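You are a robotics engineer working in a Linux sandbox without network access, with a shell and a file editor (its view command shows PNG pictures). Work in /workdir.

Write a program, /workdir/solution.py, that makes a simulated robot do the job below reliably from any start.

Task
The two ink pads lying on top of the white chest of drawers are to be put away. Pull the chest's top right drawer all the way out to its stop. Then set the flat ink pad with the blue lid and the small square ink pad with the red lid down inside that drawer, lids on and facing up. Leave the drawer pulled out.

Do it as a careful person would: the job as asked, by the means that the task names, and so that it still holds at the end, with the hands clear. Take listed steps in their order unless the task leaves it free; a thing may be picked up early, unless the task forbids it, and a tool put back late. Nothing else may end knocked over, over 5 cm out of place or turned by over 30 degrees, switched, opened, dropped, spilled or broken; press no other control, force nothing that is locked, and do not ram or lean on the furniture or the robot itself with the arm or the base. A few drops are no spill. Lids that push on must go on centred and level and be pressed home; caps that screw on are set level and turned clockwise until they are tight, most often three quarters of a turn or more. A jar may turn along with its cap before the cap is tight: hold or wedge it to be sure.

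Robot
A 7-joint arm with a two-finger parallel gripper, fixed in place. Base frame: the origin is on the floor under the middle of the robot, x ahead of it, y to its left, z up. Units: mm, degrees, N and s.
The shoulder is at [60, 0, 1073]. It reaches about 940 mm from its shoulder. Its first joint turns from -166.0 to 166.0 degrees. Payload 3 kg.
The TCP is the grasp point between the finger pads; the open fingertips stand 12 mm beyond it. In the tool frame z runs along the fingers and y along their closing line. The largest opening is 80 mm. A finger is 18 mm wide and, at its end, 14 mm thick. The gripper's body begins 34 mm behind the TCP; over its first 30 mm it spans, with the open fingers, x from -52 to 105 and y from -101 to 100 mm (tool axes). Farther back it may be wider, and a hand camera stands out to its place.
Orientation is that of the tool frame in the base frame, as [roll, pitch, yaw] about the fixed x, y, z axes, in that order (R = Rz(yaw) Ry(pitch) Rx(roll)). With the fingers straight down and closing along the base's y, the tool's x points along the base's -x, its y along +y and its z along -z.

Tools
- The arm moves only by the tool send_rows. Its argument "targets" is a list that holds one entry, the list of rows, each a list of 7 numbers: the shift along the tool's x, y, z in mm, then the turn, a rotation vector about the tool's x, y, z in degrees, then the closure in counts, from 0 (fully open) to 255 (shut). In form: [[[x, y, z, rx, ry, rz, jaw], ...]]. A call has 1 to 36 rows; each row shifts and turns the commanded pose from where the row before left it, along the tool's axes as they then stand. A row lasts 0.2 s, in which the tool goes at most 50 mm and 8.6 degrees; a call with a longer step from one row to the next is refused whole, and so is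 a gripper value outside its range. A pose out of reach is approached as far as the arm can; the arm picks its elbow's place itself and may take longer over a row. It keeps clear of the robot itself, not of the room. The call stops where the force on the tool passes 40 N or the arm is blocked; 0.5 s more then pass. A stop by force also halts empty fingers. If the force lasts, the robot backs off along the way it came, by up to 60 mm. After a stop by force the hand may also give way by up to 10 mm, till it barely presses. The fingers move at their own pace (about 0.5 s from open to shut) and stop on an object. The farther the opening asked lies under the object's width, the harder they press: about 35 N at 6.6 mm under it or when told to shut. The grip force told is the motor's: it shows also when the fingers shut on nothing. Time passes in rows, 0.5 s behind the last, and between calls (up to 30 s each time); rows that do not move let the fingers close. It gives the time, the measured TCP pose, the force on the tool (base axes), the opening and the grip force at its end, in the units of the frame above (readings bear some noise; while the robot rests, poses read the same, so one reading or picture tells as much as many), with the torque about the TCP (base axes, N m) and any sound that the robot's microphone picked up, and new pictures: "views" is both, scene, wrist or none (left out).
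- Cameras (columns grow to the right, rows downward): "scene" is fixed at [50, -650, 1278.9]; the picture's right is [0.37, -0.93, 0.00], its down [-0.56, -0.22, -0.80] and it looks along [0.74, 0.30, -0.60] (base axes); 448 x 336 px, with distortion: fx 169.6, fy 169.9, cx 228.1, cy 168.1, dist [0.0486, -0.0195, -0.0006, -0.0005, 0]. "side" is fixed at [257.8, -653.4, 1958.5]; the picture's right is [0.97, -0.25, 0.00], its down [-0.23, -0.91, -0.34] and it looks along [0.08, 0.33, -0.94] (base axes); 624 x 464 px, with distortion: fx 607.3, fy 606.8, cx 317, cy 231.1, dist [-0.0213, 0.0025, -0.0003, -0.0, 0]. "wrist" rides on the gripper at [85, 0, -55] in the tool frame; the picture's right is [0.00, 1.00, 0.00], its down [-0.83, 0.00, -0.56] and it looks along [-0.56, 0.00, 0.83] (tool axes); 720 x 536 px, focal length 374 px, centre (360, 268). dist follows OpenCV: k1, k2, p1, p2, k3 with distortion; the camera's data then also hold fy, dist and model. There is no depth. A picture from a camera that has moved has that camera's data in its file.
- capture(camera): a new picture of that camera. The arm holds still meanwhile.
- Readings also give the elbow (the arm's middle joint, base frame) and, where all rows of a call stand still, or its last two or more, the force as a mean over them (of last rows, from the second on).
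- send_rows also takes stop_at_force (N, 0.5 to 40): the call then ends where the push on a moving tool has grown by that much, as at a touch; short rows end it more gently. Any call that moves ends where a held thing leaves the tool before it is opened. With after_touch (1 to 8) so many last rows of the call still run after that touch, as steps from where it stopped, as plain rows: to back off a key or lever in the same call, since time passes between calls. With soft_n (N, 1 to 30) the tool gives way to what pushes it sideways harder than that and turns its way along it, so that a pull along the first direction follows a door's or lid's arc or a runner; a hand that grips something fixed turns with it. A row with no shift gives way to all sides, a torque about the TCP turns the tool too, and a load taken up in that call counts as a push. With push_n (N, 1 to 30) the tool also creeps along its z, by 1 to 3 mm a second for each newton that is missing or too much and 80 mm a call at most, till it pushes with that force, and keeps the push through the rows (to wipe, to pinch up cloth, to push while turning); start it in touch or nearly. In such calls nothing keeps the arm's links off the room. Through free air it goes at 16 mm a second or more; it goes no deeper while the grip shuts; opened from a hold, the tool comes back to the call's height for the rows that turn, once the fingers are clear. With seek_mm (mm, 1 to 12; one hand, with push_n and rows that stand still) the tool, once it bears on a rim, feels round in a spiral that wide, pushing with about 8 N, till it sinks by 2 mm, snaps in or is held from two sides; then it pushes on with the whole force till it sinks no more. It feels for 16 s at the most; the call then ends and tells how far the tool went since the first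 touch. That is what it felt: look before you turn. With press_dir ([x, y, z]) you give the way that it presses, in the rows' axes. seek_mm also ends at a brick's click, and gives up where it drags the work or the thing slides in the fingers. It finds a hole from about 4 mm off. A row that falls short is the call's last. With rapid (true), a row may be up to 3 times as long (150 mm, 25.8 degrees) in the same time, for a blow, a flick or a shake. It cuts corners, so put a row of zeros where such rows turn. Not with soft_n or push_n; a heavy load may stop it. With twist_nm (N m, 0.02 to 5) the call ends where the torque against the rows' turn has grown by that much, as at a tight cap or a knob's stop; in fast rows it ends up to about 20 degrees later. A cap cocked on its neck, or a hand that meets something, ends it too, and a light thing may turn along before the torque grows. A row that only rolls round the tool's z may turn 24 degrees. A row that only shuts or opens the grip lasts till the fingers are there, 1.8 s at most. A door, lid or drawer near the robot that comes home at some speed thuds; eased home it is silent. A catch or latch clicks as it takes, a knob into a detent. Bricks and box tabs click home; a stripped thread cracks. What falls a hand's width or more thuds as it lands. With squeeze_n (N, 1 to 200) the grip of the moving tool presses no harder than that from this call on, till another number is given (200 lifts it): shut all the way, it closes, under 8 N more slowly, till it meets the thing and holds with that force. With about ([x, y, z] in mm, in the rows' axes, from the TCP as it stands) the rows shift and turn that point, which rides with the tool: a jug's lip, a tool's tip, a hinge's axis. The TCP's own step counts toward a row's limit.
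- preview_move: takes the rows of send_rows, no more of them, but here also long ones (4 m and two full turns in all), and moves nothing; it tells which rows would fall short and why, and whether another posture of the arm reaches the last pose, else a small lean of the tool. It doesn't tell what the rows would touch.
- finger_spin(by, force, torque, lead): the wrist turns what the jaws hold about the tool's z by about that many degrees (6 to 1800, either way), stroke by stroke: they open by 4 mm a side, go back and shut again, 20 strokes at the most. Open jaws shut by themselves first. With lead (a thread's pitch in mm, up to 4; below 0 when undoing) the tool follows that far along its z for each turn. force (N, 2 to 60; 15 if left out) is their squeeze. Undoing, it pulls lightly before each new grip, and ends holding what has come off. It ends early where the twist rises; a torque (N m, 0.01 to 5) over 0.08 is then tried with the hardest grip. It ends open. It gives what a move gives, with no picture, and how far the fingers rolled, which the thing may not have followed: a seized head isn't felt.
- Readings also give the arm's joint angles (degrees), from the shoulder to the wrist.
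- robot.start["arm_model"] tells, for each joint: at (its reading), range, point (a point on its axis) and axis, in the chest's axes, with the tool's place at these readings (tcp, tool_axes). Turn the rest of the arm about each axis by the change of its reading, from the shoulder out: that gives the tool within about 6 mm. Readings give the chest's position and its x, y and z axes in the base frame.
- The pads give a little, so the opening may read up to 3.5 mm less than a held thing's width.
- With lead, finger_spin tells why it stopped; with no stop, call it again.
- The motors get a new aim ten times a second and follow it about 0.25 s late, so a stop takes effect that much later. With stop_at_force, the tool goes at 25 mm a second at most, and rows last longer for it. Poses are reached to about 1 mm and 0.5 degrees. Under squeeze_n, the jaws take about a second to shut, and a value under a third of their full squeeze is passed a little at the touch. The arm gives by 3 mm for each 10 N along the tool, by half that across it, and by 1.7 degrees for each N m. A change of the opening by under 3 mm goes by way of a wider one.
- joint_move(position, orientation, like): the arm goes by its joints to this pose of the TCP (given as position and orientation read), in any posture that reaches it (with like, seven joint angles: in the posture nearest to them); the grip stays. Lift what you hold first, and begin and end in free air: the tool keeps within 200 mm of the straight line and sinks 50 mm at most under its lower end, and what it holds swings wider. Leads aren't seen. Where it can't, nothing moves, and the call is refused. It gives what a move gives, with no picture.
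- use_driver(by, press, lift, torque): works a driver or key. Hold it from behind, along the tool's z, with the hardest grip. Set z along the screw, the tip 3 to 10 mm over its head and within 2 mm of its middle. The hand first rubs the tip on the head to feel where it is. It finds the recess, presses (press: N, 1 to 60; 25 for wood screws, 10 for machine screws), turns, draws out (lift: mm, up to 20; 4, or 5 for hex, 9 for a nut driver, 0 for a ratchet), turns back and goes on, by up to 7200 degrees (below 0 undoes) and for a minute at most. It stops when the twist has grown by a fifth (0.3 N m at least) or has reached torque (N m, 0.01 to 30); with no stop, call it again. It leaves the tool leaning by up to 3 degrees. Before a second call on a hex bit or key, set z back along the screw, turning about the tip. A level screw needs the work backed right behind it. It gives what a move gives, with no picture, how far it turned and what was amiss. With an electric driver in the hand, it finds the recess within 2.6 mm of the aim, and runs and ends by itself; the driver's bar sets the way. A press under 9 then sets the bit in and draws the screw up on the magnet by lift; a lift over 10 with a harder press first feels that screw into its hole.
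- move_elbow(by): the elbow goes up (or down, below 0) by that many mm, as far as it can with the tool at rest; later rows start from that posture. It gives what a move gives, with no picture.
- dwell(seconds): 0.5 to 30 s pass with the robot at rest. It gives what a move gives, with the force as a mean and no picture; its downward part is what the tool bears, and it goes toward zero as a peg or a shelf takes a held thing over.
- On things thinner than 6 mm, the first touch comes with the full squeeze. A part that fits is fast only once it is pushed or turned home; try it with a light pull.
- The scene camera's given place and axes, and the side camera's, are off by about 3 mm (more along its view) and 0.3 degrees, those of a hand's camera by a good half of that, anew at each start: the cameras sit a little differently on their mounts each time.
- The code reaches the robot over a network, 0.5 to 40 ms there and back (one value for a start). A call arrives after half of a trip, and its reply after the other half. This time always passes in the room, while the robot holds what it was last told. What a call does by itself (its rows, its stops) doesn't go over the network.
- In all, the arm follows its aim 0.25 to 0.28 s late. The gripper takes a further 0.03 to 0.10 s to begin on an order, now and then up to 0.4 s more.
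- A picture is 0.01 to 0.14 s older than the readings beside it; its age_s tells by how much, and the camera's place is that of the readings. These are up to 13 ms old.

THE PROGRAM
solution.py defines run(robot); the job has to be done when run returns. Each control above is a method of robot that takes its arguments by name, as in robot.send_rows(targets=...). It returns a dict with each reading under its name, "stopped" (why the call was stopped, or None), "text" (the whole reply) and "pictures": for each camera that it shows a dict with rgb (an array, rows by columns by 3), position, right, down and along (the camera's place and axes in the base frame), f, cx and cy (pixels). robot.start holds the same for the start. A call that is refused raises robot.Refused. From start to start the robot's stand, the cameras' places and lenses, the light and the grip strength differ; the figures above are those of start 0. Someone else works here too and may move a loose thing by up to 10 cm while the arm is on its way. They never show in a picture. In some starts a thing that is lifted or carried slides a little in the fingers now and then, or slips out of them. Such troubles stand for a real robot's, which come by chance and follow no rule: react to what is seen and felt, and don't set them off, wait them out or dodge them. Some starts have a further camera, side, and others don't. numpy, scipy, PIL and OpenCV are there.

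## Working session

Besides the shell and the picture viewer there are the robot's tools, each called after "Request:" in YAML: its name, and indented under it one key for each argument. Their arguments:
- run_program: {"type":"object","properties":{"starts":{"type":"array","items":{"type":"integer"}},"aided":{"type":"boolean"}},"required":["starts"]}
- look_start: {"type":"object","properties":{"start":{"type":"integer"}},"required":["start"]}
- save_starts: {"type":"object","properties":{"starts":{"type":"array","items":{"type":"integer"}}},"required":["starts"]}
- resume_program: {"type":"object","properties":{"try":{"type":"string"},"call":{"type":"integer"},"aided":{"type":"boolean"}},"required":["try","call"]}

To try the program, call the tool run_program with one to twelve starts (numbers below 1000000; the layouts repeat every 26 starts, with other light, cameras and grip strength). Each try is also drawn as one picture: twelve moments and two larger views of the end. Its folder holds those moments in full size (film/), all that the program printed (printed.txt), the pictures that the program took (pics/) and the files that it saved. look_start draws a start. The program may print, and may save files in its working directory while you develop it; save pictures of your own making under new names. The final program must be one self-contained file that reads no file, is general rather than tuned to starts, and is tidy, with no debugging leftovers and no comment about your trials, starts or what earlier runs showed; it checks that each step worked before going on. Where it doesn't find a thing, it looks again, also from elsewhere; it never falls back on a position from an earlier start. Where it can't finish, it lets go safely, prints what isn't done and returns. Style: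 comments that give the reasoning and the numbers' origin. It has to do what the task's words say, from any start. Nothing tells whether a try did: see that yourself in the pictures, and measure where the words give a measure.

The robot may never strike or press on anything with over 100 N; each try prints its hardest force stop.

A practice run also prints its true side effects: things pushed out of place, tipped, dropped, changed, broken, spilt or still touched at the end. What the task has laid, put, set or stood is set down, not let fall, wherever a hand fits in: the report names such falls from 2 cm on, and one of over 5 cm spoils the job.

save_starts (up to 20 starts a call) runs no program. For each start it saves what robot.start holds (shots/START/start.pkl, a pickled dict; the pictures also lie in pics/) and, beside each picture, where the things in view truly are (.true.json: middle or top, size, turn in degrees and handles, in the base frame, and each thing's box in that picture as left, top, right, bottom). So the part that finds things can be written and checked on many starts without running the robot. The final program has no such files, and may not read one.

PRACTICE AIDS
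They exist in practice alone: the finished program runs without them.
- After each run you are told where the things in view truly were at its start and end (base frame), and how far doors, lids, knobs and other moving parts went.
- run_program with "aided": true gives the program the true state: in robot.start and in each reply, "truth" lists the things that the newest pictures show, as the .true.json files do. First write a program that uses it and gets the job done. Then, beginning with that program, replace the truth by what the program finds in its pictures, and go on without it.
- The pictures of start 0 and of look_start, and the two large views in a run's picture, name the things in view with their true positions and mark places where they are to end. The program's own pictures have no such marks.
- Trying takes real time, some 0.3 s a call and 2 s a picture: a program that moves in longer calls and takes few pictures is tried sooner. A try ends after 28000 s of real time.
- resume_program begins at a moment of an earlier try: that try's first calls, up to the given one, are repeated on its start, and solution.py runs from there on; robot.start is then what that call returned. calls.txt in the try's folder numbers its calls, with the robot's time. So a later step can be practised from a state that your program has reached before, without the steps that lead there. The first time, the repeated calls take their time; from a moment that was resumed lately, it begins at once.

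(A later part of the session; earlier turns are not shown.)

```bash
cd /workdir && grep -n -E '#|"""' solution.py | cut -c1-200 | head -330
```

```text
1:"""Put the two ink pads from the top of the chest of drawers into its top right drawer.
15:"""
31:# The furniture, measured in hand-camera pictures taken from several known poses.
32:TOP_Z = 860.0                        # height of the chest's top
33:TOP_LEFT, TOP_RIGHT = -566.0, 194.0  # v of the top's side edges
35:HANDLE = np.array([24.5, 0.0, 750.5])  # middle of the shut drawer's bar
37:PANEL_Z = 837.0                      # upper edge of the drawer's front panel
38:PANEL_INNER, PANEL_OUTER = -33.0, -14.0  # u of its two faces with the drawer shut
40:FRONT_WALL = -46.0                   # u of the box's inner front wall with the drawer shut
41:BOX_HALF_WIDTH = 138.0               # inside
44:# The hand, from the robot's description (tool axes, from the TCP).
48:# Within those bounds the room's cameras show a slim body, with the camera on a stalk.  The
49:# outline stands for the hand from where its body begins to the depth of the drawer.
54:REACH = 795.0                        # of the upright hand, level from the shoulder (807 at most)
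55:REACH_PER_DEGREE = 3.0               # gained by leaning the fingers outward, lost by the reverse
56:WRIST_RANGE = (-100.0, 210.0)        # what the last joint gives, with the elbow upright
58:# The pads, measured like the furniture.  Hue limits are degrees on the colour circle.  The
59:# fingers open to `opening` round a pad and take it `offset` from its middle, toward the camera:
60:# that keeps the back of the hand off the drawer's front wall.
65:GRIP_DEPTH = 6.5                     # TCP under the lid's top: the tips clear the surface by 1.5
66:CLEAR_Z = TOP_Z + 70.0               # the fingertips pass 25 over the things lying on the top
70:    """A step that could not be done or made good."""
74:    """A pad that no view shows, or the hand can't take or set down: no use in trying again."""
86:    """Tool axes with x toward `heading` and the fingers down, swung that way by `lean`."""
96:    """A level frame standing on the floor: its origin and heading in the base frame."""
113:# ---------------------------------------------------------------------------------- pictures
116:    """One picture with its camera.  In a hand-camera picture the fingers are masked out."""
124:        # OpenCV puts a pixel's middle at whole numbers, the camera data at halves.
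135:        # Sections (z, half width, from y, to y) round a finger, which thickens toward the hand.
144:        """Pixels of base-frame points; those far outside the lens's field go far outside."""
158:        """`image` redrawn on the level z (rows us, columns vs), and where that is in sight."""
166:        """The darkest colour channel, with the picture's white things at about 1."""
171:        """Hue (degrees), saturation and value (0 to 1), rid of grain and colour cast."""
173:        # White and light grey things show the cast, but for the brightest, which may be clipped.
180:    """Where the hand camera really sits in the tool frame, from the open fingertips, or None.
184:    """
186:    # Outline of the right tip in pixels from its middle, which is 4.5 mm outside the opening.
212:    """How much whiteness falls over +-gap cells along an axis; 0 where that is not in sight."""
218:    """The chest's frame to about 2 cm: where the outline of a white top fits all views best."""
226:    # The front faces the robot from within about an arm's length.
240:            # Edges count only beside something white, and all clear ones count alike.
244:        # Each cell stands for the top's front right corner.
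255:    """The top's edge that runs near u = 0 of `frame`, as the line u = offset + slope * v.
258:    """
259:    across = np.arange(-40, 40, 0.5)         # twice what the rough search is off by
263:    # The lit top is over 0.65 white, and the shaded faces under its edge are 0.1 to 0.4 darker.
269:    # The median of the slopes between far-apart points is not swayed by things on the edge.
280:    """`frame` moved onto the top's front edge as this view shows it, or None."""
290:    """`frame` moved along the front until the top's right edge fits this view, or None."""
293:    if line is None or abs(line[1]) > 0.05:  # not square to the front, so some other edge
299:    """How far the drawer is out, from the white upper edge of its front panel; None if unseen."""
307:    # The strip is brighter than what lies on either side of it over three quarters of its
308:    # length at least, which tells it from the shiny but shorter handles.
318:# A lid's pose: the middle of its upper face, its axes (columns: length, width, normal), and by
319:# how many mm its silhouette misses the picture on average.
325:    """The angle between the third of these axes and the vertical."""
330:    """Points round a lid with rounded corners and a bevel, from the middle of its upper face."""
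340:    """The outlines (pixels) of the patches that have this pad's lid colour, largest first."""
345:    # The lid's shaded sides and a corner in glare have about half the chroma of the rest.
355:    """The lid `guess`, moved until its silhouette fits `blob`.
360:    """
369:    reach = reach.max(axis=0)[usable] + 0.3      # outline pixels lie just inside the border
389:    """Lids like this pad's that face up on the surface at `level` or on a low thing, best first."""
398:        # A lid may be half hidden, or show its sides as well, which add much to the small one.
408:        # A silhouette tells little of a small lid's tilt, so a tilt has to fit clearly better.
410:        # The pad counts as propped up only where that fits better by a pixel, and its lowest
411:        # corner is not under the surface.  Size tells the height to 4 % of the distance.
420:# ---------------------------------------------------------------------------------- planning
422:# Maps cover the front of the top and the open drawer: rows are u, columns are v.
434:    """Which of these offsets (u, v) lie in a rectangle whose length runs along `heading`."""
454:    """Map of the coloured or very dark things on a white or grey `surface` (a mask)."""
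455:    # The things about are 1 to 3 cm high, so the map is drawn at the height of their tops.
457:    # The black fingertips may show a little beyond their mask.
461:    # The bare surface is the half with the least colour; it gives the camera's colour cast.
469:    """For every cell, the area (mm^2) of clutter under a footprint centred there.
472:    """
473:    span = np.arange(-72, 73, CELL)          # holds the larger pad and the fingers at any heading
480:    """Summed cost per mm from the cell `start` to every cell, and each cell's forerunner."""
492:    """The hand's heading counted from the way to the shoulder: about minus the last joint."""
493:    # The count wraps round in the part of the circle that the joint does not reach.
497:# The hand's heading round a pad, and its lean from standing square on the lid.
502:    """The tool axes for a grasp, with the fingers parallel to the pad's sides."""
508:    """The grasp to take a pad with (or None), and the way to slide it first (may be empty).
513:    """
516:    # A sliding pad strays from its way by some millimetres, so a margin round it counts too.
526:        # A slide costs 60 to begin with.  It has to end well inside the hand's range, and with
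527:        # more room for the fingers than is asked of a pad that is taken where it lies.
533:        # Best is the heading that is needed in the drawer, with both fingertips equally high.
549:# ---------------------------------------------------------------------------------- the arm
555:    """The robot's controls, with poses given in `frame`."""
562:        self.lid_sound = None    # a lid pops as it comes loose and snaps as it goes home
589:        """Returns why the rows were stopped, or None."""
603:        """Rows for a straight line.  The hand turns the way round that its last joint allows."""
612:        # A row may turn by 8.6 degrees.
622:        """Send the rows for a straight line; returns why they were stopped, or None."""
630:        """Go through free air, correcting for the arm's sag until it is `within` that many mm."""
639:        if miss > 15.0:          # far more than sag explains
647:        """Go slowly toward `point`; tells whether the hand met something on the way."""
651:        """Keep pressing down with this force, at rest or while going by `shift` (u, v)."""
662:        if self._rest():         # a jolt halts the fingers on their way
666:        """Shut the fingers slowly, as they do under 8 N, and then squeeze with no limit."""
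672:        """Bring the elbow back into the upright plane through shoulder and hand.
675:        """
688:# ---------------------------------------------------------------------------------- the job
690:# The hand's body stays this far off the drawer's walls: twice what sight and arm are off by.
692:# Higher up, wrist and camera are up to 10 wider than the hand, and have to pass the top's edge.
694:# At this lean the camera is about as low as the TCP.
696:# Down to this height of the TCP the hand's body (34 behind it) is clear of the box's rim.
698:# From this travel on, the leaning hand fits between the top's edge and the drawer's panel.
700:# A touch is six times the force reading's noise.  Under 5 N a rubber fingertip holds on a lid
701:# better than the pad does on the furniture.
703:# A lid takes about 10 N to snap home: twice that is pressed, and thrice if it will not go.
705:# A pad that gives no trouble takes 3 to 5 rounds of looking and acting.
725:        self.travel = 0.0         # how far the drawer is out
726:        self.seen_at_stop = 0.0   # the travel that the camera showed with the drawer at its stop
727:        self.last_seen = {}       # pad -> the middle of its lid
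728:        self.bumps = []           # maps of where the fingers met something unseen
729:        self.contents = np.zeros(MAP_U.shape, bool)  # map of the other things in the drawer
730:        self.settled = set()      # pads that were set down in the drawer, or can't be any more
731:        self.unlatched = set()    # pads whose lid came loose and was pressed in vain
733:    # The chest and its drawer
736:        """Give the arm the chest's frame: roughly from all cameras, then finely from near by."""
740:        # Only the hand turns until the chest is found, as a wall may be near.  Its camera looks
741:        # against the tool's x.
754:        # Each of these places has the top's front right corner in view from 25 to 35 cm.
766:        """Look from where the whole top fits in the picture, and note where the pads lie."""
777:        """A view of the drawer over its whole travel, and the travel that it shows (or None)."""
785:        """Look and pull by turns, until the drawer is seen to stay where its stop was felt."""
789:            # Sight and touch agree to half a centimetre.
793:            # The panel of a drawer that is nearly shut is hidden under the top.
805:        """Draw the drawer out by its bar until the hand fits between the top and the panel."""
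807:        # The jaws close from above and below.  The hand comes 30 degrees from the side away
808:        # from the shoulder and 10 from above, which leaves the wrist room in front of the base.
814:        # The hand tips over while it is above the top's level and its half span in front of it.
821:            # Centred and closing slowly, neither finger strikes the bar.
835:        """Hook the shut fingers behind the panel and pull; tells whether the stop was felt."""
837:        # Leaning the fingers toward the robot keeps the wrist away from the shoulder.
840:        depth = PANEL_Z - 12                 # the fingertips stay above the rim of the box
846:        # The runners take 10 N at most.  A real stop holds in the same place a second time.
847:        # No drawer comes out as far as the chest is deep.
859:    # Where pads and hand may be
862:        """Map of the top, or of the drawer's floor in front of it, `margin` in from the edges."""
871:        # Drawn at the height of the things' tops, what lies beyond an edge moves in by up to 12.
875:        """Map of where the pad's middle may be for the hand to hold it with these axes."""
880:            # The hand comes over the pad upright, so only a lean inward changes the reach.
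883:            # A wall stands beyond the top's left edge.
889:        """The least and the greatest (u, v) of the TCP in the drawer, with these tool axes."""
891:        # With the fingers swung 15 degrees toward the chest, the wrist is 25 farther from the top.
897:        """The place nearest to `point` where the upright hand fits, with 4 to spare aside."""
902:        """The place on the drawer's floor with most room for the pad and the opening fingers.
906:        """
908:        # Under a pad that has fallen into the drawer, the floor is as it was seen before.
914:        # Through the blur, a neighbour that all but touches the pad makes about 150 mm^2.
920:        """How far the pad can slide toward this side of the drawer, with 30 to spare."""
928:        # A finger's breadth is not worth a slide.
931:    # Finding a pad
934:        """The pad's lid if this view shows it on the top or in the drawer, as `level` says.
937:        """
945:        """A view from above of this point of the top or the drawer."""
949:            # A lean of 34 degrees points the camera straight down and puts it 40 beyond the TCP.
954:        elif point[0] < HAND_CAMERA:         # from behind, the top would be in the camera's way
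961:        """Where it was last seen, where wide views show it now, and then all along the top."""
968:        for v in (-100, -350, 100):          # each view from above spans about 400
972:        """The pad's lid and the view that shows it."""
983:        """Hold the TCP over lid.top + offset and look again, for the pad may have been moved."""
984:        point = lid.top + offset + 45 * UP   # from here the fingers do not hide the lid yet
988:        # This slanting view may catch glare, and nothing else can pass for the lid in its place.
994:    # Handling a pad
997:        """Come down until a fingertip rests on the lid, which should be with the TCP at `goal`."""
1000:        # A lid without its pad would be 8 lower.
1005:        """Press on the lid under the fingertip.  One that has popped must be heard to snap."""
1014:        # The next grip may centre the lid on its pad, so the job goes on.
1020:        """On the top, press a loose lid home and draw the pad along `way` under the fingertips."""
1025:        # Leaning fingers touch with the edge of their tips.
1037:        """Close the fingers on the pad."""
1043:        # The hand goes by touch from where its tips are 7 over the lid.
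1045:        # Under the lid only 8 mm of the body show, so the tips go right down to the surface,
1046:        # and then just clear of it, for they would jam on it in closing.  Beside a tilted pad
1047:        # the lower finger meets the surface earlier.  Bare tips touch hard, so they go slowly.
1057:        # The fingers' rubber gives, so the opening reads a little under the pad's width.
1064:        """How far the pad is seen to have slid in the fingers, along the tool's x and z."""
1071:        # So near the camera, the held lid is by far the largest patch of its colour.
1075:        # A fit that is poor, or would put the pad outside the fingers, tells nothing.
1079:        """Lift the pad, take it low over the top and then over the drawer, and set it down."""
1081:        height = arm.point[2] + 2 * PAD_HEIGHT   # it passes 20 over the other pad
1084:        # The fingertips have to reach past the lid, or they hold nothing but that.
1088:            # The pad keeps over the top, near its front edge, until it is wholly between the
1089:            # drawer's sides, and sinks as soon as it is past the edge.  So it is never over the
1090:            # room's floor, and never higher than it has to be.
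1098:            arm.lift(TOP_Z)                  # the hand has no room to turn in the box
1101:        # The last look is taken with the pad 10 higher than the things beside its place.
1110:        """Set down whatever the hand holds, right below it or where it fits in the drawer."""
1120:        """In the drawer, press the lid home and slide the pad by up to `shift` (u, v).
1123:        """
1125:        # Near the chest there is no room for the camera behind the hand.
1128:        # One finger of the open hand gets farther to the side than the hand's middle can.  The
1129:        # hand opens only as far as that needs, or the other finger may drag something along.
1139:        if lies_flat(lid) or arm.lid_loose:  # under a propped pad, pressing pops other lids
1146:        """Bring a pad into the drawer, or first slide it to where the hand can take it."""
1149:        # What a pad is propped on is lower than the fingertips go, unless they find otherwise.
1152:        # With its middle 24 from the edge, even the blue pad has five sixths on the top.
1155:            # It drags the things under it along, and those have to stay within 5 cm.
1157:            # It lies high enough for the camera to dip, which brings the fingers near the chest.
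1177:        """Give up on a pad that the hand cannot get at."""
1184:        """Look, do the one thing that is needed next, and look again; tells whether it is in.
1188:        """
1194:                # A pad that got into the drawer by falling is taken up and set down properly.
1212:    # The whole job
1215:        """What a last look shows to be undone.  Two looks at the drawer agree to 1 mm."""
1222:        """Leave nothing in the fingers, and the hand clear of everything."""
```

View /workdir/dev/v.png

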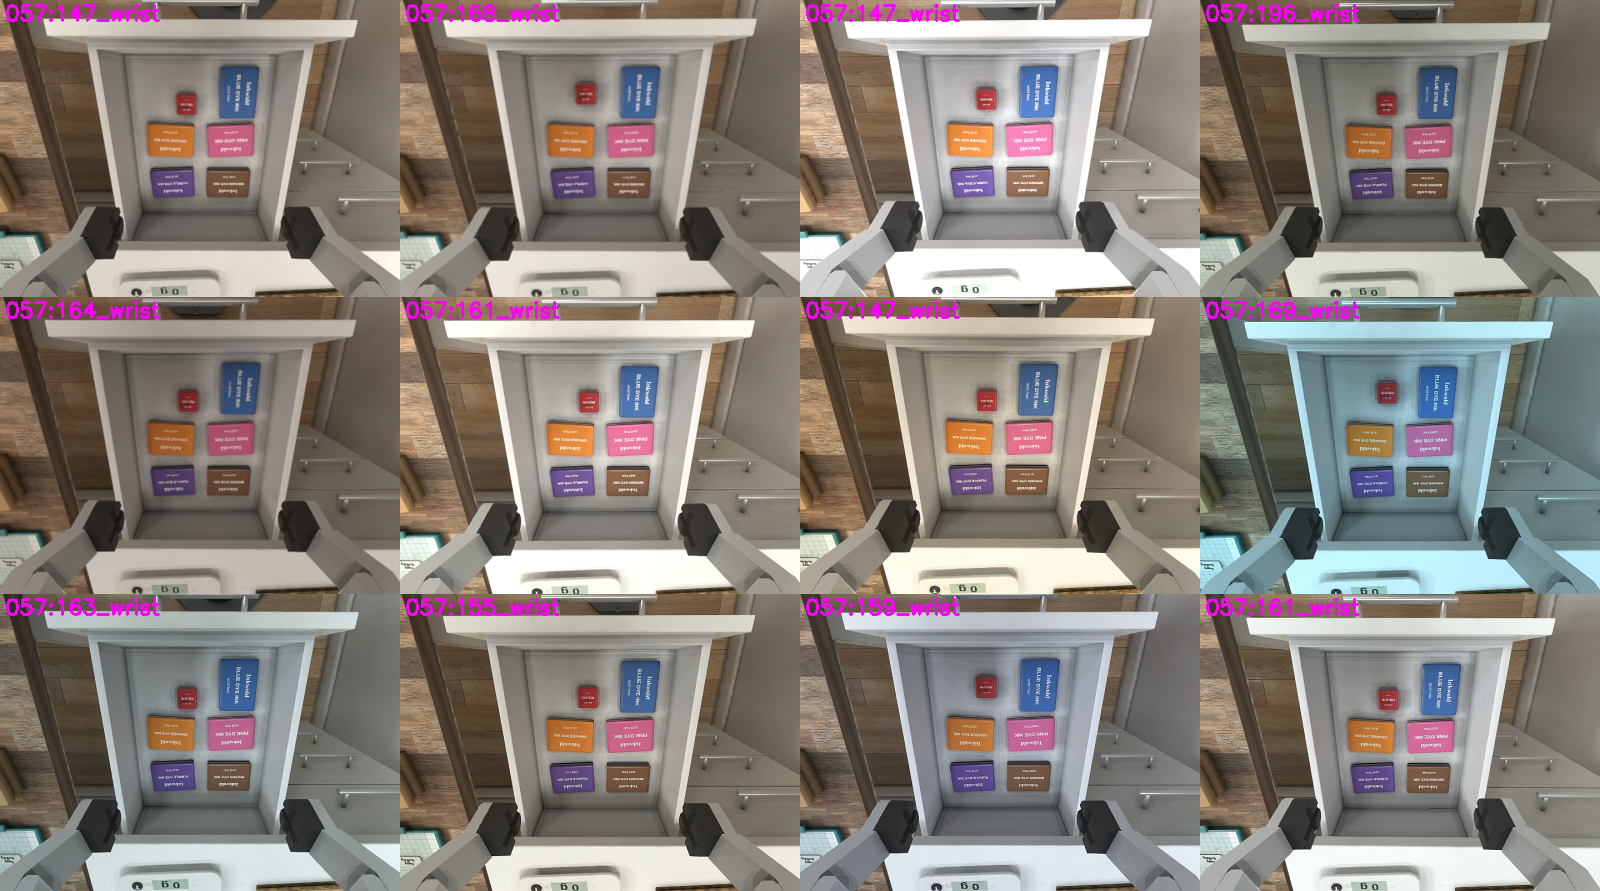

